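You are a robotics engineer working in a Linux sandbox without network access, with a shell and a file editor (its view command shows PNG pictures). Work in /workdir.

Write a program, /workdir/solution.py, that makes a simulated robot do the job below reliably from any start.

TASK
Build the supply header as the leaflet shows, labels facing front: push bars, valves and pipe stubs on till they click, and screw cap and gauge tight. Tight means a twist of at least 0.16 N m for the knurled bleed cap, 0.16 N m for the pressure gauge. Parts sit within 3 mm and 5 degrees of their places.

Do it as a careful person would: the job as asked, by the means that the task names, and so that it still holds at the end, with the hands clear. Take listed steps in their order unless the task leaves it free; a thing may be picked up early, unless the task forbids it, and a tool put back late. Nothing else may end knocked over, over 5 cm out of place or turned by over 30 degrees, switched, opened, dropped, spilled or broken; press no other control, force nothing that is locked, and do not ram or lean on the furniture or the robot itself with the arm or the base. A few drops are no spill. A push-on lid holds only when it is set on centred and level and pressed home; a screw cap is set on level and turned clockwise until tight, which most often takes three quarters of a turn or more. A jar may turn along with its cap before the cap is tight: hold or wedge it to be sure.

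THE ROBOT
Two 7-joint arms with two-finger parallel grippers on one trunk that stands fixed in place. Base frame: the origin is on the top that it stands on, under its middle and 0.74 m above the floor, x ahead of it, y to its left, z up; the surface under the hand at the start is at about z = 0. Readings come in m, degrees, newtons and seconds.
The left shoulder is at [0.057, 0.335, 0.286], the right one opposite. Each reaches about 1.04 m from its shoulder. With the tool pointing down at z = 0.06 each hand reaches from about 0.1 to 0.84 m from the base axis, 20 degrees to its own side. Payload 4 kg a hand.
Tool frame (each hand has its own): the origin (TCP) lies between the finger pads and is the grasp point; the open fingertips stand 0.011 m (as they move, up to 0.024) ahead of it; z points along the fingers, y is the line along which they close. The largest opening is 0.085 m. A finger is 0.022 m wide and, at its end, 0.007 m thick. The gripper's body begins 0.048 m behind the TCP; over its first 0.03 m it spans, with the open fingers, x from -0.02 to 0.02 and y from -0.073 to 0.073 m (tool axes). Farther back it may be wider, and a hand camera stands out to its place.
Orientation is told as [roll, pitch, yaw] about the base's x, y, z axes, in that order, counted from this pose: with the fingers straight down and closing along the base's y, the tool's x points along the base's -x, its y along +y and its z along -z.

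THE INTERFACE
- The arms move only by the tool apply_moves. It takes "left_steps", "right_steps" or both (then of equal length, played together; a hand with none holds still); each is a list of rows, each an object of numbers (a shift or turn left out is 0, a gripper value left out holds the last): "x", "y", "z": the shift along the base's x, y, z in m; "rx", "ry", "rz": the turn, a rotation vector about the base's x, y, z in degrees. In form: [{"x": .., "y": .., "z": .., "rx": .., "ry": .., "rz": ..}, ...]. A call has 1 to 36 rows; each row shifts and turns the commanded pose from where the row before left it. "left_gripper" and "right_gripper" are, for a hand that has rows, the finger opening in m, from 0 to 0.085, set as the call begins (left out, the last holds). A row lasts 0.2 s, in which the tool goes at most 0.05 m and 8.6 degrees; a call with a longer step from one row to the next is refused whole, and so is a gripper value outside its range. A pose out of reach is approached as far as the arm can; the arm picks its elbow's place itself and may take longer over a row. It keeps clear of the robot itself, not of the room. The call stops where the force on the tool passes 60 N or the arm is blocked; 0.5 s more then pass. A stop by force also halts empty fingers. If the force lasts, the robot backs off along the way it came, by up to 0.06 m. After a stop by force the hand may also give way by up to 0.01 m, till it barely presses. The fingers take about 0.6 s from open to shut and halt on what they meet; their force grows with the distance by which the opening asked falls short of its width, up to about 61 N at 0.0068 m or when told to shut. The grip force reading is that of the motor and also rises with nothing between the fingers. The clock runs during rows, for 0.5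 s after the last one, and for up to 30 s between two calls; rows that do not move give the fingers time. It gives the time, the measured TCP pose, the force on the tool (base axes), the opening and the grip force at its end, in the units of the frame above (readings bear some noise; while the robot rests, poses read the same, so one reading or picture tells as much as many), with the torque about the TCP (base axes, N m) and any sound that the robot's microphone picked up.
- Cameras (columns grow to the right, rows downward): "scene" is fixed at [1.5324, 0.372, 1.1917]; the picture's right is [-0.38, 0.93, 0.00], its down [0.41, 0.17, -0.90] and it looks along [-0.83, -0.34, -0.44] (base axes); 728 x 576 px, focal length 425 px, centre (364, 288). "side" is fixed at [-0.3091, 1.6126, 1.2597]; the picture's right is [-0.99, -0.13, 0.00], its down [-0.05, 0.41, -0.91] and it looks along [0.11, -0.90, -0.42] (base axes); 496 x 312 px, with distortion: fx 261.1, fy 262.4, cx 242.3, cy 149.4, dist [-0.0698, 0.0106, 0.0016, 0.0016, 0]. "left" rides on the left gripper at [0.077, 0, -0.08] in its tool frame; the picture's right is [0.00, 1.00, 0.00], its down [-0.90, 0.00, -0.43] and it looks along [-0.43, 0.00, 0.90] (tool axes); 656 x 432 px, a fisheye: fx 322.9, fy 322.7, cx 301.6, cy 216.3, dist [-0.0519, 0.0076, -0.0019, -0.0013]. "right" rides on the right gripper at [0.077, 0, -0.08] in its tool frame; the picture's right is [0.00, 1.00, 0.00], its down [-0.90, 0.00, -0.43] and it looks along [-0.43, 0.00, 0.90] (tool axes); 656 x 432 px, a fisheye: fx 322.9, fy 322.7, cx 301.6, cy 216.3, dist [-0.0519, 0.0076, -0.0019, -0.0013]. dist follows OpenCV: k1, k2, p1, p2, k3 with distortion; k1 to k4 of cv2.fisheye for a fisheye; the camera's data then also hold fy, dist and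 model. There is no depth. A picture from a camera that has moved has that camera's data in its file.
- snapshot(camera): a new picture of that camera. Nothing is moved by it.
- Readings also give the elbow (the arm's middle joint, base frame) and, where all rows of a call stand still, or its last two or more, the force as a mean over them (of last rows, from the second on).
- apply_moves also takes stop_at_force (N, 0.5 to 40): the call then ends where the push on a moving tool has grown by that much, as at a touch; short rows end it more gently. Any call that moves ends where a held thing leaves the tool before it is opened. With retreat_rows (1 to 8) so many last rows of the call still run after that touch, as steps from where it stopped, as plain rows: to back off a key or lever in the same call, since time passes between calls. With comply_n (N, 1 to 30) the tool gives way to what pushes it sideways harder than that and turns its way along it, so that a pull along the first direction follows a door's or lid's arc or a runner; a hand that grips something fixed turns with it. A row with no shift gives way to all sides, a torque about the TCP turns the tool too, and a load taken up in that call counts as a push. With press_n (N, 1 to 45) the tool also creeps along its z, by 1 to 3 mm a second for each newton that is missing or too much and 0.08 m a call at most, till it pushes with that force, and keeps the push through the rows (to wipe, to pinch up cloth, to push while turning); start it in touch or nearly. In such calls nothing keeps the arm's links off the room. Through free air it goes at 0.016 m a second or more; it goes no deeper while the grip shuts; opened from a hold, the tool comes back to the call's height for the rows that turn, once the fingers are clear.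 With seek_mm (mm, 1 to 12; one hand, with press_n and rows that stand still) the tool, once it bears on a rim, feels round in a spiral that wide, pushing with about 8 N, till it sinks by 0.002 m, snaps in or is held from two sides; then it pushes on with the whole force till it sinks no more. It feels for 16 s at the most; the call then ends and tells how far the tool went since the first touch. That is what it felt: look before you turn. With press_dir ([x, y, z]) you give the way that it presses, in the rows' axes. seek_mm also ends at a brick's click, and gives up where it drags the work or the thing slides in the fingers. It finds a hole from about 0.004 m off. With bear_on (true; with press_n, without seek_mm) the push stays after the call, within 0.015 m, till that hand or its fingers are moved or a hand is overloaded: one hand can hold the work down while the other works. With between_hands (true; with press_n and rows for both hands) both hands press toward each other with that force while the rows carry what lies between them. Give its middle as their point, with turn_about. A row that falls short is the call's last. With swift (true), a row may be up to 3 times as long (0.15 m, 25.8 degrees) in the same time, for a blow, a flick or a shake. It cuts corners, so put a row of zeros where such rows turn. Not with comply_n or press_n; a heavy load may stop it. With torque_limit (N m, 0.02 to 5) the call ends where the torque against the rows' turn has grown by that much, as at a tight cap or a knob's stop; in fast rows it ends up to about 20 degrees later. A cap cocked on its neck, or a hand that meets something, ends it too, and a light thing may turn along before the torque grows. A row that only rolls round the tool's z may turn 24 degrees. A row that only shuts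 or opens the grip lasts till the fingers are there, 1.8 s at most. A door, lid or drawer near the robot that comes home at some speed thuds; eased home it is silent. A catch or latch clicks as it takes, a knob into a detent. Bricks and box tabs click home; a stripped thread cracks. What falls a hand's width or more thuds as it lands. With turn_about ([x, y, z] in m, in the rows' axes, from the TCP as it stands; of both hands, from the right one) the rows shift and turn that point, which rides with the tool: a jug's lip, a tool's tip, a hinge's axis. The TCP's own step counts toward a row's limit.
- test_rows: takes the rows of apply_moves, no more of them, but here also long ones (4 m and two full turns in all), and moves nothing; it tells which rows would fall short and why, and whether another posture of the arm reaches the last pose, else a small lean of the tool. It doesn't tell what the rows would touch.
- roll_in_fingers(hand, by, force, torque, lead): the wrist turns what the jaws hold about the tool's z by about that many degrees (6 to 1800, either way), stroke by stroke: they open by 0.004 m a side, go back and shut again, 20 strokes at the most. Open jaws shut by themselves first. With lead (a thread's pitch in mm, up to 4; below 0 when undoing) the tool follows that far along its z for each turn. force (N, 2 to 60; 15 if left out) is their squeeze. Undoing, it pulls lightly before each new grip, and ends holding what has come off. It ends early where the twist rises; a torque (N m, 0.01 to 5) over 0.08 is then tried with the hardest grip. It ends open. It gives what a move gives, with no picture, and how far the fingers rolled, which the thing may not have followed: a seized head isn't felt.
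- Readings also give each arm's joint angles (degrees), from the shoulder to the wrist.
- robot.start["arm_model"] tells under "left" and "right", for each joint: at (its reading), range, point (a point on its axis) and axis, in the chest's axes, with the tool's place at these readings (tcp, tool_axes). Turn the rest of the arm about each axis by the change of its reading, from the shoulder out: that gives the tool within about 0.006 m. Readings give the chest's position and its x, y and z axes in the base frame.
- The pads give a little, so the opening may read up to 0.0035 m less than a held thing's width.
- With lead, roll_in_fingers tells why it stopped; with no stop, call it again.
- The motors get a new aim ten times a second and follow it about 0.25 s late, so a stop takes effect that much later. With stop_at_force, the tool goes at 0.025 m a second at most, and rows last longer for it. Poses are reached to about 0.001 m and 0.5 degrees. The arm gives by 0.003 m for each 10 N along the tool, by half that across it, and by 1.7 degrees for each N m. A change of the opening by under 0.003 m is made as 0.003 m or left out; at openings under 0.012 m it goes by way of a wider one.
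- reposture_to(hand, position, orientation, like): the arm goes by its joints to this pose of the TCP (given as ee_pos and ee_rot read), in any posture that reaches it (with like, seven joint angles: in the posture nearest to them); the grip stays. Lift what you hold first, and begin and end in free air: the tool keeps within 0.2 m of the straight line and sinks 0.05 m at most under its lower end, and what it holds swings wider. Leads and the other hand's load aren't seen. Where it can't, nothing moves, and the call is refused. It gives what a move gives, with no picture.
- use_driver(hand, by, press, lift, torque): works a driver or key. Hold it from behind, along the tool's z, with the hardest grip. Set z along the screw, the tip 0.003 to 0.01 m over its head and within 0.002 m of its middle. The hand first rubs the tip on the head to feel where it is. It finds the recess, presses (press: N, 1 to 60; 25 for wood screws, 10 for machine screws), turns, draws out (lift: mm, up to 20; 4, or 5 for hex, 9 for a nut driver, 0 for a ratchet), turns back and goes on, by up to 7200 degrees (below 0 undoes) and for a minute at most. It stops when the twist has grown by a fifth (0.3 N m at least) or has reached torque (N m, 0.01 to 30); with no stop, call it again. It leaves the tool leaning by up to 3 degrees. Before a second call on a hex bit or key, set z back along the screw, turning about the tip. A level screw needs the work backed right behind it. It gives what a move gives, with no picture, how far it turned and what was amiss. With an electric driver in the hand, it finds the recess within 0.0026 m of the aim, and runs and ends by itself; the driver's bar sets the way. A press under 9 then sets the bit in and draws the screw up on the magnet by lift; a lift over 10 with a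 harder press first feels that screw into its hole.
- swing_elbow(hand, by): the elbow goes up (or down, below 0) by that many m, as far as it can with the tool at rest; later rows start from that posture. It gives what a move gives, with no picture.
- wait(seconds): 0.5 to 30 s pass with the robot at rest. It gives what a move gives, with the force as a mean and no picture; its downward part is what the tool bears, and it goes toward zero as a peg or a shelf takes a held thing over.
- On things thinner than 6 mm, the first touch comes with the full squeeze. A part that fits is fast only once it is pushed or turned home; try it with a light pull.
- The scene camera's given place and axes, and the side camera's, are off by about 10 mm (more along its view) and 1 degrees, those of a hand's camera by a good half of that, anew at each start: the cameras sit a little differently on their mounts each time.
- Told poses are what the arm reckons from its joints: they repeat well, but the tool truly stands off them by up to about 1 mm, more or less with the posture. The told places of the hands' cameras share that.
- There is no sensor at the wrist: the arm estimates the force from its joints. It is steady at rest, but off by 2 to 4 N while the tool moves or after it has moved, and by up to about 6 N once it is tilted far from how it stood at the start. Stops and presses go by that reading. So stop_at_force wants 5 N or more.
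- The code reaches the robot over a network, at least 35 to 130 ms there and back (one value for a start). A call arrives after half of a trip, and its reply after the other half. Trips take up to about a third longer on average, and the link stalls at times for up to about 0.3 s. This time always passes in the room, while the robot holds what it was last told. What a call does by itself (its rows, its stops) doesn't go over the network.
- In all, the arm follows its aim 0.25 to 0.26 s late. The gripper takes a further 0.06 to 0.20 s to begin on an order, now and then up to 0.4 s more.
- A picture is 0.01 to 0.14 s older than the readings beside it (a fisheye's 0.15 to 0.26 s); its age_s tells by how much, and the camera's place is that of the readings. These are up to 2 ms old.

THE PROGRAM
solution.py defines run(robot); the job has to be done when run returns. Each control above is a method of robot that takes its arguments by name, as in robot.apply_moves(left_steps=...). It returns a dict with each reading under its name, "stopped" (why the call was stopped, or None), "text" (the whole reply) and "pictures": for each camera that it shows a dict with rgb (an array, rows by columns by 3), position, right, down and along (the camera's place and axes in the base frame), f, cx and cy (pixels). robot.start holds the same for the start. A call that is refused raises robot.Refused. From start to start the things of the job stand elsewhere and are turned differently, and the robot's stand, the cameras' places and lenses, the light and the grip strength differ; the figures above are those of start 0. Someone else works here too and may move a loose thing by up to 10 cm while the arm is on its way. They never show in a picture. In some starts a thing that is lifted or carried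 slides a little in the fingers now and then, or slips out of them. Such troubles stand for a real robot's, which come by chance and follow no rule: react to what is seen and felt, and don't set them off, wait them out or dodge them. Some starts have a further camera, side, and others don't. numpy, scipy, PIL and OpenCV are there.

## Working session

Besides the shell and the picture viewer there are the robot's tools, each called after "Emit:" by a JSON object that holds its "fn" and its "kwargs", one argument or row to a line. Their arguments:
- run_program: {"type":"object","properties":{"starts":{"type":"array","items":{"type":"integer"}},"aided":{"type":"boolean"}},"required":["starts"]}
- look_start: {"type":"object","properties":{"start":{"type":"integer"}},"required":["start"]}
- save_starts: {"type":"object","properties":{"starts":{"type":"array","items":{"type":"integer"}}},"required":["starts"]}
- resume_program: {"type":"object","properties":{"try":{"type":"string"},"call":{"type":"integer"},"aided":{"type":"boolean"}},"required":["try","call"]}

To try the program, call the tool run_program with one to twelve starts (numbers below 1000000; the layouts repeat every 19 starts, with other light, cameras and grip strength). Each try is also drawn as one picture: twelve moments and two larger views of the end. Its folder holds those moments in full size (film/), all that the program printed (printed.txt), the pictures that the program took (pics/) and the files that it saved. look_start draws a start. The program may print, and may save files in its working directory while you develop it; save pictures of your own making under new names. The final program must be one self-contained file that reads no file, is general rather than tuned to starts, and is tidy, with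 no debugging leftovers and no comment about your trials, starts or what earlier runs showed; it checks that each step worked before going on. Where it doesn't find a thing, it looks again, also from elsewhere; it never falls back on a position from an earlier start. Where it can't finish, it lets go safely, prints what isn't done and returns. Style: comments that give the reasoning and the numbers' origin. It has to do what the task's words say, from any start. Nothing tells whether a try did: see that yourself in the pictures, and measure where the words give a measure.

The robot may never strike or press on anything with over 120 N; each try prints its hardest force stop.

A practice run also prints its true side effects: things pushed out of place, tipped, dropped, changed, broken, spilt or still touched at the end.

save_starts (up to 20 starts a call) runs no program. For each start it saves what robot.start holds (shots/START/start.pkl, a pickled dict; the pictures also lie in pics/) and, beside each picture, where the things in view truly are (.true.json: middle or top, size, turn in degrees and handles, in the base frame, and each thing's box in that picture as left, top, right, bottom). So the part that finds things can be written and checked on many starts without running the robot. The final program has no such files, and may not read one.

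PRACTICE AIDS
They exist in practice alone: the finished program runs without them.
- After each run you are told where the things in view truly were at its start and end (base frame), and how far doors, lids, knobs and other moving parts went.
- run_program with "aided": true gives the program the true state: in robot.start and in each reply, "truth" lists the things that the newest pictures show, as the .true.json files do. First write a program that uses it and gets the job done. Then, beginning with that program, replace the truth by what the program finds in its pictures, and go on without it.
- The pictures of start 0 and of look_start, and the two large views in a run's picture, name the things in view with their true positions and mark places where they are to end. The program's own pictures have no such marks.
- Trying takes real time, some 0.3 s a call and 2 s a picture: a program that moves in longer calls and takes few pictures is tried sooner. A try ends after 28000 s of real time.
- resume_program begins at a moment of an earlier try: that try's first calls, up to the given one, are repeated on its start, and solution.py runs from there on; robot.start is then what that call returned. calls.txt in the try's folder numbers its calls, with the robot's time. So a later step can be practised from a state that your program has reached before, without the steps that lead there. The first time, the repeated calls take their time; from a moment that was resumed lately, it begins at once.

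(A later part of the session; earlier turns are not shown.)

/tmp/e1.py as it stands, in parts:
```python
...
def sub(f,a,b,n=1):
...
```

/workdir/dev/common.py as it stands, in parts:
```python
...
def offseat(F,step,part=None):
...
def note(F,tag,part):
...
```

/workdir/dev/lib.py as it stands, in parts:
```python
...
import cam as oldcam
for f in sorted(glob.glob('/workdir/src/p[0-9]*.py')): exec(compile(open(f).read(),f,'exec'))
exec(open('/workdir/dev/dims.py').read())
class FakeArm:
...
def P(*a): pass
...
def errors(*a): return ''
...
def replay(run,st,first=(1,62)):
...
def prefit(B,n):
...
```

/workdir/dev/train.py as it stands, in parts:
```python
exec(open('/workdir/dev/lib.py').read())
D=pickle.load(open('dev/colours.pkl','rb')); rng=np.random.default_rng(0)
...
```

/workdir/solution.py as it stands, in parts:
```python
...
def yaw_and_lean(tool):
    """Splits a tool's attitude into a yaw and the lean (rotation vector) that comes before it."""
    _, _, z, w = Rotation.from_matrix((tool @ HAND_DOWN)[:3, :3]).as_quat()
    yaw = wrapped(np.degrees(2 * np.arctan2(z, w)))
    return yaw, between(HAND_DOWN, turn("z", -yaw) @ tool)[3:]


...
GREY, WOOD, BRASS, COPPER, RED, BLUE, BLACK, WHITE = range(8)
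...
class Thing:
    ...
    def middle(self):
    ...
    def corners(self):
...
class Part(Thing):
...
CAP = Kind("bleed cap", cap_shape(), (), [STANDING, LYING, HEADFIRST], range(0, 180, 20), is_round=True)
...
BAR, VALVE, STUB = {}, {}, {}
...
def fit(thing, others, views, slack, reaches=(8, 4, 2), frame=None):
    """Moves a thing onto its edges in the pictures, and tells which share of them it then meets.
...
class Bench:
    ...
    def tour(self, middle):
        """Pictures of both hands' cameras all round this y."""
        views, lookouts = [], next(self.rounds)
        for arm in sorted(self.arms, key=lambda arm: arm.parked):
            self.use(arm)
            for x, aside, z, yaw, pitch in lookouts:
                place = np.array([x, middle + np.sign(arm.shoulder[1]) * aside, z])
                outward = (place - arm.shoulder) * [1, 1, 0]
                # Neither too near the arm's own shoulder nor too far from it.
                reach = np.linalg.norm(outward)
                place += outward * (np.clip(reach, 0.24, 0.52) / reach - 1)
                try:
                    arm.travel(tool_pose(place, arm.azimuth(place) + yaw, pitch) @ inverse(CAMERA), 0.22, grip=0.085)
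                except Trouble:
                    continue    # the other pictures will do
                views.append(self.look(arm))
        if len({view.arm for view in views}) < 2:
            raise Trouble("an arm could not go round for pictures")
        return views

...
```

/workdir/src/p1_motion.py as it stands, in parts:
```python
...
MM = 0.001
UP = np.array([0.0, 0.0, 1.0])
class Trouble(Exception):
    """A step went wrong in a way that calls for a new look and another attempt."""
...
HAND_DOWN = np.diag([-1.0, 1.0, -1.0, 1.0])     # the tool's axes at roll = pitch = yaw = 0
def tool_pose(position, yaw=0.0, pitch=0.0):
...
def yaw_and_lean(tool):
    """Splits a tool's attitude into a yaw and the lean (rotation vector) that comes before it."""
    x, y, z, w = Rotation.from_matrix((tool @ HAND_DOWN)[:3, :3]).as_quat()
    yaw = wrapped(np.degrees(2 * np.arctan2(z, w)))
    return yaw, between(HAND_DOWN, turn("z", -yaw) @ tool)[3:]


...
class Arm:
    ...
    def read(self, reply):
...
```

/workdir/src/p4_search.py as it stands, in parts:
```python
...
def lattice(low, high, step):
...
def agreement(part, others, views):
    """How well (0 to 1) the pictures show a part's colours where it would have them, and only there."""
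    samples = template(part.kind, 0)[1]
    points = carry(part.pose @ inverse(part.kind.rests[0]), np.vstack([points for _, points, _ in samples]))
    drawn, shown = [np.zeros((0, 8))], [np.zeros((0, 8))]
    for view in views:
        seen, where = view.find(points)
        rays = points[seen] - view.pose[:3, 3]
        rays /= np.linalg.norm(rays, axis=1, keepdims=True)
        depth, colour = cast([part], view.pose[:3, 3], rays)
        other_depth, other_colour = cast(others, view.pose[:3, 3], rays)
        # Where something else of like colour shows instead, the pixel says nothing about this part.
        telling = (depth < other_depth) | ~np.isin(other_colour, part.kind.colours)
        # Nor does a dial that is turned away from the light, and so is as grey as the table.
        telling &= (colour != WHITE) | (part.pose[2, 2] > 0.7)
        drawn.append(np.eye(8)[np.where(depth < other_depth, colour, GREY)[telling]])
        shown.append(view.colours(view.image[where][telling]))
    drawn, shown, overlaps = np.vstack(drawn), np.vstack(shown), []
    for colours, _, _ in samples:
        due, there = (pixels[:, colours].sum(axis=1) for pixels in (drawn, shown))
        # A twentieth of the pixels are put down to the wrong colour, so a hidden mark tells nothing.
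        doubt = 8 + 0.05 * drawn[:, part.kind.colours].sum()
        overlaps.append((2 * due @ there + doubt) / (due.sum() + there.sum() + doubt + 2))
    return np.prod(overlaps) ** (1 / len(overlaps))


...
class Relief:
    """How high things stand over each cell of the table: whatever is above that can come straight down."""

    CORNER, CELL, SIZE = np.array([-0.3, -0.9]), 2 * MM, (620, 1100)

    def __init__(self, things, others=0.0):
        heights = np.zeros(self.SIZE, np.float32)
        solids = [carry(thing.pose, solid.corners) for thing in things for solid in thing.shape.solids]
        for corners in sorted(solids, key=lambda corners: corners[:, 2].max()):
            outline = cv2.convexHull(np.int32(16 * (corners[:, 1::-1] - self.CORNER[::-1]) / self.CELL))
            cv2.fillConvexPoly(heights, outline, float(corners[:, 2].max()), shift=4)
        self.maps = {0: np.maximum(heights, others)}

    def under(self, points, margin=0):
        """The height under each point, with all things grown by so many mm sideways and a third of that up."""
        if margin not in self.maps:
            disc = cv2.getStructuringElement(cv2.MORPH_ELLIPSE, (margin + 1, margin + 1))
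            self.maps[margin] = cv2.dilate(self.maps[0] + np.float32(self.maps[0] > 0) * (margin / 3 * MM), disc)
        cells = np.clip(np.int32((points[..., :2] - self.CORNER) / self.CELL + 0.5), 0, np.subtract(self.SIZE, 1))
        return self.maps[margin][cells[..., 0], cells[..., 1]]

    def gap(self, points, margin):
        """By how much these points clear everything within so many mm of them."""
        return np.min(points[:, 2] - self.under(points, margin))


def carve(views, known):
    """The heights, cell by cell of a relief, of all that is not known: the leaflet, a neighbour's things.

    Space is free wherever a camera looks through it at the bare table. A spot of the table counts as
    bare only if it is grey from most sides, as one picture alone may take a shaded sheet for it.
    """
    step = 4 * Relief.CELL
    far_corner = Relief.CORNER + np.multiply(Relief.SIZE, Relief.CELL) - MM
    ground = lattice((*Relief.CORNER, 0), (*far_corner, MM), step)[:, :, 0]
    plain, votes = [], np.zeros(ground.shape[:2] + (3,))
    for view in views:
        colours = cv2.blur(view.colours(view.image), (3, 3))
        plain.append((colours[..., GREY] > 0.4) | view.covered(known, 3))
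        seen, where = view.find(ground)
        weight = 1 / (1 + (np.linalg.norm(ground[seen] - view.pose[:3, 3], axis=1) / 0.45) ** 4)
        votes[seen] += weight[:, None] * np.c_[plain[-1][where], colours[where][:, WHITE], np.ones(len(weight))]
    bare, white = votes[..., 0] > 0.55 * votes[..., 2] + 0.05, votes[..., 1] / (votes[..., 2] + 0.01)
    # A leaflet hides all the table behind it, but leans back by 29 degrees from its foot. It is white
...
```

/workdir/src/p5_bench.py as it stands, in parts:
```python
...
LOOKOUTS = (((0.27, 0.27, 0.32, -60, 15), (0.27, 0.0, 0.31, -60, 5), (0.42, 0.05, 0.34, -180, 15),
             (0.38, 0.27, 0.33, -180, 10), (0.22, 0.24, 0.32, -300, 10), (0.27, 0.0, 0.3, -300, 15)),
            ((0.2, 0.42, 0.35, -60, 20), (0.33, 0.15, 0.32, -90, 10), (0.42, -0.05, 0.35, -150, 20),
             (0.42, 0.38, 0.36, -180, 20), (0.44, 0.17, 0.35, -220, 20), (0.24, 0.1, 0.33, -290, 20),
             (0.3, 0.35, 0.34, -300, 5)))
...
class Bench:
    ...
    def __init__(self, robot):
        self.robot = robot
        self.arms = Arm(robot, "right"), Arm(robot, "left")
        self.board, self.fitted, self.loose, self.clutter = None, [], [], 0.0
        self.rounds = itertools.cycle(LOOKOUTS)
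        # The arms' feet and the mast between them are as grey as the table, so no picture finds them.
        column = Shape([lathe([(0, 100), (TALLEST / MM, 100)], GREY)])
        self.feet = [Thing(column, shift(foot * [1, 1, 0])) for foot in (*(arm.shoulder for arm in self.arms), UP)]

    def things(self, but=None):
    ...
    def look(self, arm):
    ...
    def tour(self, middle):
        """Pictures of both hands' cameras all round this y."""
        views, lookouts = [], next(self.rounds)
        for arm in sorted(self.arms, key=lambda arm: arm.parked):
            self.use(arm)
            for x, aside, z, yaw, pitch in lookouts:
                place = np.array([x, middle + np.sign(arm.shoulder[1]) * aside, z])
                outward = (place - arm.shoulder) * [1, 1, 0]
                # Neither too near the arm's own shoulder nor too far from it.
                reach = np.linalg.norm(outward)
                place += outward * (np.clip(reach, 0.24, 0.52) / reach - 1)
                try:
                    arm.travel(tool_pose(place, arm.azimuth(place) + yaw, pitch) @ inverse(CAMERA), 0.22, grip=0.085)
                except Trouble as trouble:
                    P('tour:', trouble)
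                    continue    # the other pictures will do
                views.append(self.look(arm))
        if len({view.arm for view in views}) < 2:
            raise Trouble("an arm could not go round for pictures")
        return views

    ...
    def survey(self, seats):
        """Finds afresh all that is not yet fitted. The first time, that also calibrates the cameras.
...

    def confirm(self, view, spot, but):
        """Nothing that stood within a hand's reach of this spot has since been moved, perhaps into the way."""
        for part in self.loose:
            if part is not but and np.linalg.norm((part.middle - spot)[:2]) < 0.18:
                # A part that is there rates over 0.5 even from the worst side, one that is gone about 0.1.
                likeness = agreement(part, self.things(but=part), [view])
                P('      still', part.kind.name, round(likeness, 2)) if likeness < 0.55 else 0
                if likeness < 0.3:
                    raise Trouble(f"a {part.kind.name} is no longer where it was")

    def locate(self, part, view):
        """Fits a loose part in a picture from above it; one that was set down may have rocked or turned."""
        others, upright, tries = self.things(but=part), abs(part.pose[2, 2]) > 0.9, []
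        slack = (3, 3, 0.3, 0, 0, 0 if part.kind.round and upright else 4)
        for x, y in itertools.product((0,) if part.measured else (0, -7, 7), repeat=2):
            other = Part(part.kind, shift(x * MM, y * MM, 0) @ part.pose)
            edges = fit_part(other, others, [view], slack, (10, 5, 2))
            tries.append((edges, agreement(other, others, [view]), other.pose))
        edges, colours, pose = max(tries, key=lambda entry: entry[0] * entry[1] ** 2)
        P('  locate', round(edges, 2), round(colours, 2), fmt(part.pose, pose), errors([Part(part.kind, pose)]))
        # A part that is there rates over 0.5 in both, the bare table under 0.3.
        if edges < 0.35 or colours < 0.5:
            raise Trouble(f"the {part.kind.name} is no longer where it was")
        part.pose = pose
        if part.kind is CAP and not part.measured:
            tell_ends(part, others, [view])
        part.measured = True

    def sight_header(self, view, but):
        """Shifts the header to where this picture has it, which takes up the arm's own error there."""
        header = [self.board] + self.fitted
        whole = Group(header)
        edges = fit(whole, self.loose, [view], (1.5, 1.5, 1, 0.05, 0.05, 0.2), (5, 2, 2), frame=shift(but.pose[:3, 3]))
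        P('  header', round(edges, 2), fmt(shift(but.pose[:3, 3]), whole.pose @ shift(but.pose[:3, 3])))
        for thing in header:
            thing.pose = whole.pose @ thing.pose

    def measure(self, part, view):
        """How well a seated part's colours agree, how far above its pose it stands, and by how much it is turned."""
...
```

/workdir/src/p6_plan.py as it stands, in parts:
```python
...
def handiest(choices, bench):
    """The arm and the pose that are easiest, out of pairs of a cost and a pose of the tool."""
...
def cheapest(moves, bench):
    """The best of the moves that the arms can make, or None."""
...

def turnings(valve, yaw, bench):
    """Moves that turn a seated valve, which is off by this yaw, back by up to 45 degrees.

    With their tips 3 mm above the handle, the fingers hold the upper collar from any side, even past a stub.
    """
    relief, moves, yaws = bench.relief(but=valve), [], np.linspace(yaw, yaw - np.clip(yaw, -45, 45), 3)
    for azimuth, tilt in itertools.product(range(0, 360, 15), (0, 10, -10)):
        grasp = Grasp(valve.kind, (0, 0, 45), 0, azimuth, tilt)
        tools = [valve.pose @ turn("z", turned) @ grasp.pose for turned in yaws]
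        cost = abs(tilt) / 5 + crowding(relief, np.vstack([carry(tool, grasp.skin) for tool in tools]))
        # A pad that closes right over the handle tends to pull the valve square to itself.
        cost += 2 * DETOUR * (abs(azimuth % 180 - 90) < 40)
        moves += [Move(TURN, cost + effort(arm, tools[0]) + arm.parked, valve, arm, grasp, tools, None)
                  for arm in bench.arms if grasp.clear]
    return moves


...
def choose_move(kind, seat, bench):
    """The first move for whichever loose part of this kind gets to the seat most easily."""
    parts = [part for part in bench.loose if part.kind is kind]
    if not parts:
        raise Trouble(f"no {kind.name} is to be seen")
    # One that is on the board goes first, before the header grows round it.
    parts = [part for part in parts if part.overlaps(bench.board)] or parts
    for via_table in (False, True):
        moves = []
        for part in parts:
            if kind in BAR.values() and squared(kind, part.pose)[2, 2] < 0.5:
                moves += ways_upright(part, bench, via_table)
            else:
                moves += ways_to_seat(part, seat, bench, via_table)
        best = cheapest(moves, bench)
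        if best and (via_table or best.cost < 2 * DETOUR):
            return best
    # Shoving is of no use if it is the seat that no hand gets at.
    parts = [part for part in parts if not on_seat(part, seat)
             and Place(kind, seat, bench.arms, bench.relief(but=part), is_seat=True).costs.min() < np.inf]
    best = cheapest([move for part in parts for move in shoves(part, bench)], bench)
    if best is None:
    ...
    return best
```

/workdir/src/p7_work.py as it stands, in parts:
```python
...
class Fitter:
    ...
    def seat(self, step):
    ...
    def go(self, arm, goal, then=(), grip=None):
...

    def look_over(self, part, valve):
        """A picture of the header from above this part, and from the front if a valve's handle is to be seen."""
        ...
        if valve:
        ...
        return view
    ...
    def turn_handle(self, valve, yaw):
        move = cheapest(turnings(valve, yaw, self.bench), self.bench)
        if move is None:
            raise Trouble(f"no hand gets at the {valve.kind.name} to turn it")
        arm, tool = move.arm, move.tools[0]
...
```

```bash
cd /workdir; export OMP_NUM_THREADS=1 OPENBLAS_NUM_THREADS=1; cat > /tmp/e30.py <<'E'
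exec(open('/tmp/e1.py').read().split('# --- motion')[0])
sub('p1_motion.py',"    x, y, z, w = Rotation.from_matrix((tool @ HAND_DOWN)","    _, _, z, w = Rotation.from_matrix((tool @ HAND_DOWN)")
# glare
sub('p4_search.py','''        drawn.append(np.eye(8)[np.where(depth < other_depth, colour, GREY)[telling]])
        shown.append(view.colours(view.image[where][telling]))
''','''        colour, rgb = np.where(depth < other_depth, colour, GREY)[telling], view.image[where][telling]
        drawn.append(np.eye(8)[colour])
        shown.append(view.colours(rgb))
        # Brass that mirrors a lamp is overexposed, which the table never is.
        shown[-1][(colour == BRASS) & (rgb[:, :2].min(axis=1) > 235)] = np.eye(8)[BRASS]
''')
# repeated false alarms
sub('p5_bench.py','''        self.rounds = itertools.cycle(LOOKOUTS)
''','''        self.rounds = itertools.cycle(LOOKOUTS)
        self.doubted = []       # places where a single picture has missed a part
''')
sub('p5_bench.py','''    def confirm(self, view, spot, but):
''','''    def drop_shadow(self, part):
        """Takes what seems to stand between a part and a foot nearby for a shadow, and tells if there was any.

        A foot's shadow can be as dark as a black thing. Should it be one after all, the fingers will feel it.
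        """
        cells = lattice(Relief.CORNER, Relief.FAR_CORNER, Relief.CELL)
        to_part, *to_feet = (np.linalg.norm(cells - thing.middle[:2], axis=-1) for thing in [part] + self.feet)
        shadow = (to_part < 0.1) & (np.min(to_feet, axis=0) < 0.14) & (self.clutter > 0)
        self.clutter[shadow] = 0
        return shadow.any()

    def doubt(self, part):
        """A picture misses this part. That calls for a survey, unless one has already found it again right there."""
        if not any(np.linalg.norm(part.middle - place) < 3 * MM for place in self.doubted):
            self.doubted.append(part.middle)
            raise Trouble(f"a {part.kind.name} is no longer where it was")

    def confirm(self, view, spot, but):
''')
sub('p5_bench.py','''                likeness = agreement(part, self.things(but=part), [view])
                P('      still', part.kind.name, round(likeness, 2)) if likeness < 0.55 else 0
                if likeness < 0.3:
                    raise Trouble(f"a {part.kind.name} is no longer where it was")
''','''                P(*(('      still', part.kind.name, round(a, 2)) if (a := agreement(part, self.things(but=part), [view])) < 0.55 else (None,)))
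                if agreement(part, self.things(but=part), [view]) < 0.3:
                    self.doubt(part)
''')
sub('p5_bench.py','''            raise Trouble(f"the {part.kind.name} is no longer where it was")
        part.pose = pose
''','''            return self.doubt(part)
        part.pose = pose
''')
sub('p5_bench.py','''        edges = fit(whole, self.loose,''','''        fit(whole, self.loose,''')
sub('p5_bench.py',"P('  header', round(edges, 2), fmt","P('  header', fmt")
sub('p4_search.py','''    CORNER, CELL, SIZE = np.array([-0.3, -0.9]), 2 * MM, (620, 1100)
''','''    CORNER, CELL, SIZE = np.array([-0.3, -0.9]), 2 * MM, (620, 1100)
    FAR_CORNER = CORNER + np.multiply(SIZE, CELL) - MM
''')
sub('p4_search.py','''    far_corner = Relief.CORNER + np.multiply(Relief.SIZE, Relief.CELL) - MM
    ground = lattice((*Relief.CORNER, 0), (*far_corner, MM), step)[:, :, 0]
''','''    ground = lattice((*Relief.CORNER, 0), (*Relief.FAR_CORNER, MM), step)[:, :, 0]
''')
sub('p6_plan.py','''    # Shoving is of no use if''','''    if any(bench.drop_shadow(part) for part in parts):
        return choose_move(kind, seat, bench)
    # Shoving is of no use if''')
# handles
sub('p6_plan.py','''def turnings(valve, yaw, bench):
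    """Moves that turn a seated valve, which is off by this yaw, back by up to 45 degrees.
''','''def turnings(valve, yaw, lost, bench):
    """Moves that turn a seated valve, which is off by this yaw, back by that and what gets lost: 45 degrees at most.
''')
sub('p6_plan.py',"np.linspace(yaw, yaw - np.clip(yaw, -45, 45), 3)","np.linspace(yaw, yaw - np.clip(yaw + lost, -45, 45), 3)")
s=open('/workdir/src/p7_work.py').read()
a=s.index('    def look_over('); b=s.index('        if move is None:\n            raise Trouble(f"no hand gets at')
s=s[:a]+'''    def look_over(self, part, valve, anew):
        """A picture of the header from above this part, and from the front if a valve's handle is to be seen.

        Anew, it is taken from another side than the last one.
        """
        arm = next(arm for arm in self.bench.arms if not arm.parked)
        if valve:
            place, last = np.r_[part.pose[:2, 3], max(part.corners[:, 2].max() + 0.05, 0.17)], yaw_and_lean(arm.pose)[0]
            choices = [((yaw / 45) ** 2 + abs(pitch) / 15 + 30 * up + 5 * (anew and abs(yaw - last) < 25),
                        tool_pose(place + up * UP, yaw, pitch))
                       for yaw in range(-45, 46, 15) for pitch in (0, 12) for up in (0, 0.03)]
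            arm, tool = handiest(choices, self.bench)
            self.go(arm, tool, grip=0.06)
        return self.bench.look(arm)

    def check_seat(self, step, part, valve, anew=False):
        """Checks in a picture that the part is down on its seat, and tells by how much the valve is turned."""
        view = self.look_over(part, valve, anew)
        P(note(self, 'inspect', part))
        self.bench.sight_header(view, but=part)
        part.pose = self.seat(step)
        colours, height, _ = self.bench.measure(part, view)
        P('  inspect', round(colours, 2), round(height * 1e3, 1), offseat(self, step, part))
        # From above, a slim part's height is seen to about 5 mm only; the click or the turns tell the rest.
        if colours < 0.3 or height > (3 if step.after is None else 8) * MM:
            raise Trouble(f"the {step.kind.name} is not down on its seat")
        P('  seen', round(self.bench.measure(valve, view)[2], 1), view.arm.name, round(yaw_and_lean(view.arm.pose)[0]), round(valve.pose[1, 3] - self.bench.board.pose[1, 3], 2), errors([valve])) if valve else 0
        return self.bench.measure(valve, view)[2] if valve else 0

    def inspect(self, step, part):
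        """Checks a part that has just been fitted, and turns its valve's handle to the front."""
        valve = part if step.kind in VALVE.values() else step.after.part if step.kind in STUB.values() else None
        before = lost = 0
        for turns_left in range(7, -1, -1):
            yaw = self.check_seat(step, part, valve)
            # One picture may be off by half of the 5 degrees allowed, so a close call gets a second.
            if 1.5 < abs(yaw) < 6:
                yaw = (yaw + self.check_seat(step, part, valve, anew=True)) / 2
            P('  yaw', round(yaw, 1), errors([valve])) if valve else 0
            if abs(yaw) < (2.5 if turns_left > 3 else 3.2):
                return
            # Up to 7 degrees get lost as the pads close and give. What the last turn fell short is added to the next.
            lost = np.clip(lost + yaw, -9, 9) if abs(yaw) < 12 and yaw * before > before ** 2 / 2 else 0
            before = yaw
            if turns_left:
                self.turn_handle(valve, yaw, lost)
        print(f"A {valve.kind.name} stays turned by {yaw:.0f} degrees.")

    def turn_handle(self, valve, yaw, lost):
        move = cheapest(turnings(valve, yaw, lost, self.bench), self.bench)
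'''+s[b:]
open('/workdir/src/p7_work.py','w').write(s)
E
python3 /tmp/e30.py
cat > dev/build.py <<'E'
import sys,glob,re
parts=''.join(open(f).read() for f in sorted(glob.glob('/workdir/src/p[0-9]*.py')))
if sys.argv[1]=='final':
    s=''.join(l for l in parts.splitlines(True) if not re.match(r'\s*P\(',l))
    s=s.replace("except Trouble as trouble:\n                    continue","except Trouble:\n                    continue")
    s=s.replace("except Trouble as trouble:\n                if not self.holding","except Trouble:\n                if not self.holding")
    s=re.sub(r'\n{4,}','\n\n\n',s)
else:
    s=parts+open('/workdir/dev/common.py').read()+('' if sys.argv[1]=='dev' else open('/workdir/dev/'+sys.argv[1]+'.py').read())+open('/workdir/dev/tail.py').read()
compile(s,'solution.py','exec'); open('/workdir/solution.py','w').write(s); print(len(s.splitlines()),'lines')
E
sed -i '/if m.how==SWEEP/d' dev/common.py
python3 dev/build.py final; python3 /tmp/unused.py solution.py; diff dev/keep/solution_023.py solution.py | grep -c '^[<>]'
cat > /tmp/g5.py <<'E'
exec(open('/workdir/dev/lib.py').read())
import importlib.util
sp=importlib.util.spec_from_file_location('old','/workdir/dev/keep/solution_023.py'); old=importlib.util.module_from_spec(sp); sp.loader.exec_module(old)
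for st,ns in ((248,[116,191,257,327,389,460]),(245,[117]),(250,[116])):
    B=replay('023',st,(1,62)); cap=[p for p in B.loose if p.kind is CAP][0]; B.loose=[p for p in B.loose if p.kind not in BAR.values()]; prefit(B,2)
    for n in ns:
        v=B.V(n,n,.054)[0]; o=Part(CAP,cap.pose); e=fit(o,B.things(but=cap),[v],(3,3,.3,0,0,0),(10,5,2))
        print(st,n,cap.middle.round(3),'old %.2f new %.2f edges %.2f'%(old.agreement(cap,B.things(but=cap),[v]),agreement(cap,B.things(but=cap),[v]),e))
E
time python3 /tmp/g5.py
```

```text
2076 lines
long lines []
triple blanks []
io []
99
248 116 [0.298 0.187 0.009] old 0.25 new 0.92 edges 0.56
248 191 [0.298 0.187 0.009] old 0.31 new 0.57 edges 0.69
248 257 [0.298 0.187 0.009] old 0.27 new 0.93 edges 0.60
248 327 [0.298 0.187 0.009] old 0.29 new 0.91 edges 0.62
248 389 [0.298 0.187 0.009] old 0.31 new 0.91 edges 0.55
248 460 [0.298 0.187 0.009] old 0.27 new 0.92 edges 0.55
245 117 [0.348 0.066 0.009] old 0.28 new 0.91 edges 0.42
250 116 [0.338 0.087 0.009] old 0.23 new 0.90 edges 0.54
real	6m8.013s
user	6m1.126s
sys	0m3.889s
```

```bash
cd /workdir; export OMP_NUM_THREADS=1 OPENBLAS_NUM_THREADS=1; cat > /tmp/g2.py <<'E'
exec(open('/workdir/dev/lib.py').read())
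B=replay('023',244,(1,65)); steps=prefit(B,12); s=steps[12]; seat=s.after.part.pose@s.offset
B.tour=lambda y: B.V(392,443); B.survey([(s.kind,seat)]); n=(B.clutter>0).sum()
t=time.time(); m=choose_move(s.kind,seat,B); print(m.arm.name,m.cost,m.how,'cells dropped',n-(B.clutter>0).sum(),time.time()-t)
E
time python3 /tmp/g2.py; python3 dev/build.py dev
```

```text
left 14.685939468816237 1 cells dropped 1711 19.631429433822632
2188 lines
real	2m36.328s
user	2m33.220s
sys	0m2.173s
```

Emit:
{"fn": "run_program", "kwargs": {
  "starts": [244,245,248,252,253,254],
  "aided": true
}}

```text
start 244: the program ran to its end; ended at 1880 s after 914 calls; force stops 0; side effects: none; picture: runs/025_start244/film.png
truly, at the start (base frame, m): hot header bar middle [0.396, 0.346, 0.025], turned -70.0 degrees; cold header bar middle [0.405, 0.066, 0.025], turned -86.0 degrees; knurled bleed cap middle [0.345, -0.053, 0.009], turned -95.0 degrees; pressure gauge middle [0.418, -0.118, 0.018], turned -63.0 degrees; red valve middle [0.303, 0.397, 0.027], turned -82.0 degrees; red valve middle [0.284, 0.464, 0.027], turned -100.0 degrees; red valve middle [0.342, 0.517, 0.012], turned -85.0 degrees; red pipe stub middle [0.272, -0.027, 0.041], turned -123.0 degrees; red pipe stub middle [0.244, -0.069, 0.041], turned -123.0 degrees; red pipe stub middle [0.217, -0.111, 0.041], turned -123.0 degrees; blue valve middle [0.132, 0.395, 0.027], turned -110.0 degrees; blue valve middle [0.175, 0.454, 0.027], turned -93.0 degrees; blue valve middle [0.237, 0.511, 0.027], turned -82.0 degrees; blue pipe stub middle [0.23, 0.0, 0.041], turned -123.0 degrees; blue pipe stub middle [0.202, -0.042, 0.041], turned -123.0 degrees; blue pipe stub middle [0.175, -0.084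, 0.041], turned -123.0 degrees
truly, at the end (base frame, m): hot header bar middle [0.307, 0.2, 0.049], turned -90.0 degrees; cold header bar middle [0.223, 0.2, 0.049], turned -90.0 degrees; knurled bleed cap middle [0.307, 0.117, 0.064], turned -42.0 degrees; pressure gauge middle [0.223, 0.117, 0.073], turned -11.0 degrees; red valve middle [0.303, 0.171, 0.082], turned -91.0 degrees; red valve middle [0.303, 0.285, 0.082], turned -89.0 degrees; red pipe stub middle [0.307, 0.171, 0.125], turned -85.0 degrees; blue valve middle [0.132, 0.395, 0.027], turned -110.0 degrees; blue valve middle [0.265, 0.181, 0.036], turned 132.0 degrees; blue valve middle [0.219, 0.171, 0.083], turned -90.0 degrees; blue pipe stub middle [0.23, 0.0, 0.041], turned -123.0 degrees; blue pipe stub middle [0.202, -0.042, 0.041], turned -123.0 degrees; blue pipe stub middle [0.175, -0.084, 0.041], turned -123.0 degrees; drawer base middle [0.133, 0.936, 0.035], turned -90.0 degrees; long divider middle [0.115, 0.736, 0.028], turned 0.0 degrees; cabinet leg leaflet middle [0.594, -0.485, 0.133], turned -90.0 degrees
Looking again: the blue valve did not click.
Looking again: no blue valve can be got to its seat.
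Looking again: no blue valve can be got to its seat.
Looking again: no blue valve can be got to its seat.
Looking again: no blue valve can be got to its seat.
Looking again: no blue valve can be got to its seat.
Stopped: no blue valve can be got to its seat. Not fitted: blue valve, blue valve, blue stub, blue stub, blue stub.

start 245: the program ran to its end; ended at 1133 s after 539 calls; force stops 0; side effects: none; picture: runs/025_start245/film.png
truly, at the start (base frame, m): hot header bar middle [0.44, 0.442, 0.025], turned -90.0 degrees; cold header bar middle [0.4, 0.19, 0.025], turned -88.0 degrees; knurled bleed cap middle [0.348, 0.066, 0.009], turned -84.0 degrees; pressure gauge middle [0.319, -0.008, 0.018], turned -111.0 degrees; red valve middle [0.375, 0.509, 0.012], turned -9.0 degrees; red valve middle [0.373, 0.584, 0.027], turned -123.0 degrees; red valve middle [0.3, 0.541, 0.027], turned -88.0 degrees; red pipe stub middle [0.252, 0.089, 0.041], turned -97.0 degrees; red pipe stub middle [0.247, 0.039, 0.041], turned -97.0 degrees; red pipe stub middle [0.241, -0.011, 0.041], turned -97.0 degrees; blue valve middle [0.103, 0.459, 0.027], turned -82.0 degrees; blue valve middle [0.242, 0.483, 0.027], turned -107.0 degrees; blue valve middle [0.152, 0.626, 0.012], turned 53.0 degrees; blue pipe stub middle [0.203, 0.094, 0.041], turned -97.0 degrees; blue pipe stub middle [0.197, 0.045, 0.041], turned -97.0 degrees; blue pipe stub middle [0.191, -0.005, 0.041], turned -97.0 degrees
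truly, at the end (base frame, m): hot header bar middle [0.307, 0.3, 0.049], turned -90.0 degrees; cold header bar middle [0.223, 0.3, 0.049], turned -90.0 degrees; knurled bleed cap middle [0.307, 0.217, 0.065], turned -81.0 degrees; pressure gauge middle [0.223, 0.217, 0.073], turned -80.0 degrees; red valve middle [0.303, 0.385, 0.082], turned -90.0 degrees; red valve middle [0.303, 0.328, 0.082], turned -90.0 degrees; red valve middle [0.303, 0.271, 0.082], turned -90.0 degrees; red pipe stub middle [0.307, 0.385, 0.125], turned -35.0 degrees; red pipe stub middle [0.307, 0.328, 0.125], turned -103.0 degrees; red pipe stub middle [0.307, 0.271, 0.125], turned -53.0 degrees; blue valve middle [0.219, 0.328, 0.082], turned -90.0 degrees; blue valve middle [0.219, 0.271, 0.082], turned -91.0 degrees; blue valve middle [0.219, 0.385, 0.082], turned -89.0 degrees; blue pipe stub middle [0.224, 0.385, 0.125], turned -19.0 degrees; blue pipe stub middle [0.223, 0.328, 0.125], turned -7.0 degrees; blue pipe stub middle [0.223, 0.271, 0.125], turned -19.0 degrees
Looking again: the red valve has slid too far in the fingers to be pushed home.

start 248: the program ran to its end; ended at 879 s after 402 calls; force stops 0; side effects: none; picture: runs/025_start248/film.png
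truly, at the start (base frame, m): hot header bar middle [0.394, 0.566, 0.025], turned -91.0 degrees; cold header bar middle [0.427, 0.226, 0.025], turned -95.0 degrees; knurled bleed cap middle [0.296, 0.188, 0.009], turned -113.0 degrees; pressure gauge middle [0.274, 0.118, 0.018], turned -94.0 degrees; red valve middle [0.174, 0.608, 0.027], turned -95.0 degrees; red valve middle [0.319, 0.665, 0.027], turned -111.0 degrees; red valve middle [0.323, 0.616, 0.027], turned -96.0 degrees; red pipe stub middle [0.195, 0.204, 0.041], turned -115.0 degrees; red pipe stub middle [0.173, 0.159, 0.041], turned -115.0 degrees; red pipe stub middle [0.152, 0.114, 0.041], turned -115.0 degrees; blue valve middle [0.14, 0.496, 0.027], turned -64.0 degrees; blue valve middle [0.228, 0.599, 0.027], turned -77.0 degrees; blue valve middle [0.117, 0.586, 0.027], turned -124.0 degrees; blue pipe stub middle [0.15, 0.226, 0.041], turned -115.0 degrees; blue pipe stub middle [0.128, 0.181, 0.041], turned -115.0 degrees; blue pipe stub middle [0.107, 0.136, 0.041], turned -115.0 degrees
truly, at the end (base frame, m): hot header bar middle [0.307, 0.4, 0.049], turned -90.0 degrees; cold header bar middle [0.223, 0.4, 0.049], turned -90.0 degrees; knurled bleed cap middle [0.307, 0.317, 0.065], turned -84.0 degrees; pressure gauge middle [0.223, 0.317, 0.073], turned -77.0 degrees; red valve middle [0.303, 0.371, 0.082], turned -89.0 degrees; red valve middle [0.303, 0.428, 0.082], turned -90.0 degrees; red valve middle [0.303, 0.485, 0.082], turned -90.0 degrees; red pipe stub middle [0.307, 0.485, 0.125], turned -33.0 degrees; red pipe stub middle [0.307, 0.428, 0.125], turned 20.0 degrees; red pipe stub middle [0.307, 0.371, 0.125], turned -26.0 degrees; blue valve middle [0.219,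 0.485, 0.082], turned -90.0 degrees; blue valve middle [0.219, 0.371, 0.082], turned -90.0 degrees; blue valve middle [0.219, 0.428, 0.082], turned -90.0 degrees; blue pipe stub middle [0.223, 0.485, 0.125], turned 7.0 degrees; blue pipe stub middle [0.223, 0.428, 0.125], turned 34.0 degrees; blue pipe stub middle [0.223, 0.371, 0.125], turned -28.0 degrees

start 252: the program ran to its end; ended at 1317 s after 646 calls; force stops 0; side effects: none; picture: runs/025_start252/film.png
truly, at the start (base frame, m): hot header bar middle [0.395, 0.535, 0.025], turned -78.0 degrees; cold header bar middle [0.413, 0.216, 0.025], turned -89.0 degrees; knurled bleed cap middle [0.331, 0.191, 0.009], turned -96.0 degrees; pressure gauge middle [0.337, 0.117, 0.018], turned -113.0 degrees; red valve middle [0.319, 0.611, 0.027], turned -92.0 degrees; red valve middle [0.304, 0.669, 0.027], turned -84.0 degrees; red valve middle [0.371, 0.697, 0.027], turned -114.0 degrees; red pipe stub middle [0.243, 0.206, 0.041], turned -84.0 degrees; red pipe stub middle [0.248, 0.156, 0.041], turned -84.0 degrees; red pipe stub middle [0.253, 0.106, 0.041], turned -84.0 degrees; blue valve middle [0.126, 0.51, 0.027], turned -99.0 degrees; blue valve middle [0.214, 0.604, 0.027], turned -71.0 degrees; blue valve middle [0.143, 0.663, 0.027], turned -77.0 degrees; blue pipe stub middle [0.193, 0.201, 0.041], turned -84.0 degrees; blue pipe stub middle [0.199, 0.151, 0.041], turned -84.0 degrees; blue pipe stub middle [0.204, 0.101, 0.041], turned -84.0 degrees
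truly, at the end (base frame, m): hot header bar middle [0.307, 0.4, 0.049], turned -90.0 degrees; cold header bar middle [0.223, 0.4, 0.049], turned -90.0 degrees; knurled bleed cap middle [0.307, 0.317, 0.064], turned -60.0 degrees; pressure gauge middle [0.223, 0.317, 0.073], turned -82.0 degrees; red valve middle [0.303, 0.371, 0.082], turned -90.0 degrees; red valve middle [0.303, 0.428, 0.082], turned -89.0 degrees; red valve middle [0.303, 0.485, 0.082], turned -91.0 degrees; red pipe stub middle [0.308, 0.485, 0.125], turned -20.0 degrees; red pipe stub middle [0.308, 0.428, 0.125], turned 11.0 degrees; red pipe stub middle [0.307, 0.371, 0.125], turned -28.0 degrees; blue valve middle [0.219, 0.485, 0.082], turned -92.0 degrees; blue valve middle [0.219, 0.371, 0.082], turned -90.0 degrees; blue valve middle [0.219, 0.428, 0.082], turned -90.0 degrees; blue pipe stub middle [0.224, 0.485, 0.125], turned 34.0 degrees; blue pipe stub middle [0.224, 0.428, 0.125], turned 56.0 degrees; blue pipe stub middle [0.224, 0.371, 0.125], turned 18.0 degrees
Looking again: left arm: stopped in row 5 (left hand): the held thing left the tool; the commanded pose is now the measured one.
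Looking again: left arm: stopped in row 2 (left hand): the held thing left the tool; the commanded pose is now the measured one.
Looking again: left arm: stopped in row 10 (left hand): the held thing left the tool; the commanded pose is now the measured one.

start 253: the program ran to its end; ended at 1417 s after 653 calls; force stops 0; side effects: none; picture: runs/025_start253/film.png
truly, at the start (base frame, m): hot header bar middle [0.416, 0.269, 0.013], turned -76.0 degrees; cold header bar middle [0.449, -0.065, 0.025], turned -91.0 degrees; knurled bleed cap middle [0.26, -0.1, 0.009], turned -116.0 degrees; pressure gauge middle [0.245, -0.194, 0.018], turned -118.0 degrees; red valve middle [0.316, 0.308, 0.027], turned -90.0 degrees; red valve middle [0.321, 0.352, 0.027], turned -92.0 degrees; red valve middle [0.285, 0.413, 0.027], turned -101.0 degrees; red pipe stub middle [0.165, -0.095, 0.041], turned -109.0 degrees; red pipe stub middle [0.148, -0.143, 0.041], turned -109.0 degrees; red pipe stub middle [0.132, -0.19, 0.041], turned -109.0 degrees; blue valve middle [0.213, 0.299, 0.027], turned -98.0 degrees; blue valve middle [0.177, 0.382, 0.027], turned -89.0 degrees; blue valve middle [0.231, 0.415, 0.027], turned -90.0 degrees; blue pipe stub middle [0.118, -0.079, 0.041], turned -109.0 degrees; blue pipe stub middle [0.101, -0.126, 0.041], turned -109.0 degrees; blue pipe stub middle [0.085, -0.173, 0.041], turned -109.0 degrees
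truly, at the end (base frame, m): hot header bar middle [0.307, 0.1, 0.049], turned -90.0 degrees; cold header bar middle [0.223, 0.1, 0.049], turned -90.0 degrees; knurled bleed cap middle [0.307, 0.017, 0.064], turned -88.0 degrees; pressure gauge middle [0.223, 0.017, 0.073], turned 134.0 degrees; red valve middle [0.303, 0.185, 0.082], turned -90.0 degrees; red valve middle [0.303, 0.128, 0.082], turned -89.0 degrees; red valve middle [0.302, 0.071, 0.082], turned -91.0 degrees; red pipe stub middle [0.307, 0.128, 0.125], turned -139.0 degrees; red pipe stub middle [0.307, 0.071, 0.125], turned -76.0 degrees; red pipe stub middle [0.308, 0.185, 0.125], turned 131.0 degrees; blue valve middle [0.219, 0.128, 0.082], turned -89.0 degrees; blue valve middle [0.219, 0.185, 0.082], turned -89.0 degrees; blue valve middle [0.218, 0.071, 0.082], turned -91.0 degrees; blue pipe stub middle [0.223, 0.128, 0.125], turned -84.0 degrees; blue pipe stub middle [0.223, 0.071, 0.125], turned -69.0 degrees; blue pipe stub middle [0.223, 0.185, 0.125], turned 178.0 degrees
Looking again: the gauge is not in the fingers as it should be.
Looking again: left arm: stopped in row 4 (left hand): the held thing left the tool; the commanded pose is now the measured one.

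start 254: the program ran to its end; ended at 1073 s after 484 calls; force stops 0; side effects: none; picture: runs/025_start254/film.png
truly, at the start (base frame, m): hot header bar middle [0.408, 0.437, 0.025], turned -84.0 degrees; cold header bar middle [0.439, 0.134, 0.025], turned -101.0 degrees; knurled bleed cap middle [0.302, 0.123, 0.009], turned -90.0 degrees; pressure gauge middle [0.352, 0.016, 0.018], turned 130.0 degrees; red valve middle [0.325, 0.501, 0.027], turned -103.0 degrees; red valve middle [0.304, 0.554, 0.027], turned -96.0 degrees; red valve middle [0.39, 0.589, 0.027], turned -95.0 degrees; red pipe stub middle [0.243, 0.102, 0.041], turned -89.0 degrees; red pipe stub middle [0.244, 0.052, 0.041], turned -89.0 degrees; red pipe stub middle [0.245, 0.002, 0.041], turned -89.0 degrees; blue valve middle [0.127, 0.467, 0.012], turned 19.0 degrees; blue valve middle [0.244, 0.534, 0.027], turned -98.0 degrees; blue valve middle [0.13, 0.59, 0.012], turned -168.0 degrees; blue pipe stub middle [0.193, 0.101, 0.041], turned -89.0 degrees; blue pipe stub middle [0.194, 0.051, 0.041], turned -89.0 degrees; blue pipe stub middle [0.195, 0.001, 0.041], turned -89.0 degrees
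truly, at the end (base frame, m): hot header bar middle [0.307, 0.3, 0.049], turned -90.0 degrees; cold header bar middle [0.223, 0.3, 0.049], turned -90.0 degrees; knurled bleed cap middle [0.307, 0.217, 0.064], turned -89.0 degrees; pressure gauge middle [0.223, 0.217, 0.073], turned 161.0 degrees; red valve middle [0.303, 0.328, 0.082], turned -90.0 degrees; red valve middle [0.303, 0.385, 0.082], turned -89.0 degrees; red valve middle [0.303, 0.271, 0.082], turned -90.0 degrees; red pipe stub middle [0.307, 0.328, 0.125], turned -82.0 degrees; red pipe stub middle [0.308, 0.385, 0.125], turned -13.0 degrees; red pipe stub middle [0.307, 0.271, 0.125], turned -45.0 degrees; blue valve middle [0.219, 0.385, 0.082], turned -90.0 degrees; blue valve middle [0.219, 0.271, 0.082], turned -91.0 degrees; blue valve middle [0.219, 0.328, 0.082], turned -89.0 degrees; blue pipe stub middle [0.224, 0.385, 0.125], turned -18.0 degrees; blue pipe stub middle [0.223, 0.328, 0.125], turned -7.0 degrees; blue pipe stub middle [0.223, 0.271, 0.125], turned -28.0 degrees
```

```bash
cd /workdir; grep -v -E "^ *[0-9.]+     +[a-z]" runs/025_start244/log.txt | awk '/blue valve/ && !f {f=1} f' | head -60 | cut -c1-210; grep -h -E "TURN" -B3 -A5 runs/025_*/log.txt | grep -E "TURN|yaw -?[0-9.]+ true" | cut -c1-130 | head -50
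```

```text
 717.8 blue valve left cost 6.3 from [0.236, 0.512, 0.027] lean 15/15 yaw 172/163 w 27 tip 33 seat
 732.6   locate 0.91 0.94 (0.4 -0.9 0.1|0.0 -0.0 0.6) true(0.9 -0.5 -0.1|yaw -1.1 tilt 0/0)
 738.0   grip (-1.0 -0.6 0.9|0.1 0.1 0.3) -1.8
 744.4   hand col 0.95 loose 0.85 (-0.0 -0.0 -1.7|0.1 -0.2 -0.2) true(0.1 -0.6 0.1|yaw -0.1 tilt 1/1)
 744.4   header (0.9 0.6 0.2|0.1 -0.1 -0.1)
 747.5   above (-0.4 -0.2 22.4|0.2 0.1 0.1) true(0.0 -0.9 0.8|yaw -0.1 tilt 1/1)
 749.0   touch (-0.4 -0.5 9.2|0.2 0.0 0.1) [-1.   0.3 -4.2]
 751.3   press 32 True (-0.2 -0.5 -1.7|0.2 0.3 0.0) [-4.47  0.63 20.62]
 761.8   header (-0.4 0.4 -0.1|0.0 -0.0 0.1)
 761.8   inspect 0.93 1.7 true(-0.1 -1.4 -0.7|yaw -0.1 tilt 1/0)
 761.8   seen 0.0 left 0 -0.03 true(-0.1 -1.4 -0.7|yaw -0.1 tilt 1/0)
 761.8   yaw 0.0 true(-0.1 -1.4 -0.7|yaw -0.1 tilt 1/0)
 761.8 blue valve left cost 6.6 from [0.174, 0.455, 0.027] lean 30/30 yaw 175/-180 w 27 tip 24 seat
 770.7   locate 0.89 0.94 (0.2 -0.2 0.2|0.0 -0.0 -0.5) true(0.8 -0.7 -0.2|yaw 2.3 tilt 0/0)
 775.9   grip (-0.7 -0.9 -0.3|0.0 0.0 0.1) -1.0
 782.5   hand col 0.90 loose 0.82 (0.5 0.1 -1.6|0.1 0.9 -0.3) true(1.6 -0.6 -0.2|yaw -0.0 tilt 1/0)
 782.5   header (1.0 -0.9 0.4|0.1 -0.1 -0.2)
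 785.4   above (0.8 -0.2 22.0|-0.1 0.1 0.1) true(1.2 -0.3 -0.1|yaw -0.0 tilt 1/0)
 786.7   touch (0.3 -0.1 16.5|0.0 0.1 0.1) [-0.5  1.1  2.8]
 788.9   press 32 False (0.7 -0.1 16.4|-0.1 0.7 0.1) [-1.13  1.04 27.86]
 791.1   press 40 False (0.8 0.0 16.6|-0.1 0.8 0.0) [-1.46  1.08 38.18]
 816.7   TOP 30 False (0.4 4.6 -30.6|1.1 -0.5 0.3) [-1.76 -4.91 17.64]
 820.4   TOP 45 False (-1.6 11.1 -36.3|2.0 -0.9 0.6) [-6.22 -2.95 42.02]
 822.2 TROUBLE the blue valve did not click
 900.8   perched? blue valve 0.17 0.5
 900.8 survey 6 [('blue valve', [0.257, 0.229, 0.065])]
 900.8 blue valve right cost 12.0 SHOVE from [0.257, 0.229, 0.065] lean 0 yaw -165 at [248. 264.  91.] by [  9. -33.   0.]
 946.9   locate 0.71 0.6 (0.4 -1.3 0.0|-0.0 0.0 -0.0) true(-0.5 3.6 8.3|yaw 0.0 tilt 88/85)
 953.3   shoved (6.5 -24.9 4.7|1.3 -0.1 -0.2) [-1.5 -0.8 -0.6]
1024.8   perched? blue valve 0.13 0.5
1024.8 survey 6 [('blue valve', [0.259, 0.22, 0.067])]
1024.8 blue valve right cost 10.3 SHOVE from [0.259, 0.22, 0.067] lean 0 yaw -180 at [259. 254.  94.] by [  0. -34.   0.]
1076.4   locate 0.72 0.88 (-2.4 -3.1 0.1|0.0 0.0 -0.2) true(2.4 2.1 5.2|yaw 0.0 tilt 89/90)
1082.6   shoved (-0.0 -34.5 1.1|0.1 -0.1 -0.1) [-0.3 -1.   0.8]
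1154.8   perched? blue valve 0.18 0.38
1154.8 survey 6 [('blue valve', [0.264, 0.173, 0.036])]
1154.8 TROUBLE no blue valve can be got to its seat
1256.0   perched? blue valve 0.1 0.48
1256.0 survey 6 [('blue valve', [0.264, 0.174, 0.034])]
1256.0 TROUBLE no blue valve can be got to its seat
1363.8   perched? blue valve 0.17 0.38
1363.8 survey 6 [('blue valve', [0.264, 0.174, 0.038])]
1363.8 blue valve right cost 25.7 SHOVE from [0.264, 0.174, 0.038] lean 0 yaw -180 at [264. 128.  66.] by [ 0. 34.  0.]
1408.2   locate 0.74 0.64 (1.6 -1.4 -0.0|0.0 -0.0 0.2) true(-1.2 1.6 -2.2|yaw 0.0 tilt 90/90)
1414.4   shoved (2.1 21.0 0.6|-0.6 -0.0 -0.3) [ 1.7 -3.9  1.9]
1499.3   perched? blue valve 0.11 0.48
1499.3 survey 6 [('blue valve', [0.265, 0.177, 0.038])]
1499.3 blue valve right cost 25.7 SHOVE from [0.265, 0.177, 0.038] lean 0 yaw -180 at [265. 131.  66.] by [ 0. 34.  0.]
1547.0   locate 0.71 0.63 (1.2 -1.5 -0.0|0.0 0.0 0.5) true(-0.8 1.1 -2.2|yaw 0.0 tilt 90/90)
1553.0   shoved (1.0 18.1 -0.2|-0.2 0.3 -0.5) [-0.6 -0.5 -0.5]
1625.1   perched? blue valve 0.19 0.37
1625.1 survey 6 [('blue valve', [0.266, 0.179, 0.035])]
1625.1 TROUBLE no blue valve can be got to its seat
1735.2   perched? blue valve 0.13 0.45
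1735.2 survey 6 [('blue valve', [0.264, 0.182, 0.033])]
1735.2 TROUBLE no blue valve can be got to its seat
1842.6   perched? blue valve 0.22 0.39
1842.6 survey 6 [('blue valve', [0.264, 0.182, 0.035])]
1842.6 TROUBLE no blue valve can be got to its seat
1879.7 real 4909
 916.7   yaw -2.6 true(1.3 -0.6 -0.5|yaw -2.1 tilt 1/0)
 929.0   TURN left cost 4.5 TURN from [0.218, 0.329, 0.082] lean 10 yaw 177 at [226. 328. 124.] by [0. 0. 0.] -0.5
 940.0   yaw 0.7 true(0.4 -0.6 -0.5|yaw 0.0 tilt 1/0)
1211.0   yaw -2.7 true(0.4 -0.4 1.1|yaw -1.9 tilt 0/0)
1222.0   TURN left cost 0.7 TURN from [0.219, 0.128, 0.081] lean 0 yaw 132 at [223. 128. 123.] by [0. 0. 0.] -1.0
1232.5   yaw 1.0 true(0.2 -0.3 0.8|yaw 1.1 tilt 0/0)
 602.8   yaw -5.7 true(-0.0 -0.0 0.1|yaw -5.0 tilt 1/0)
 615.7   TURN left cost 5.0 TURN from [0.303, 0.328, 0.082] lean 0 yaw 144 at [307. 328. 124.] by [0. 0. 0.] -1.0
 625.5   yaw -0.1 true(0.0 -0.3 0.4|yaw 0.0 tilt 0/0)
```

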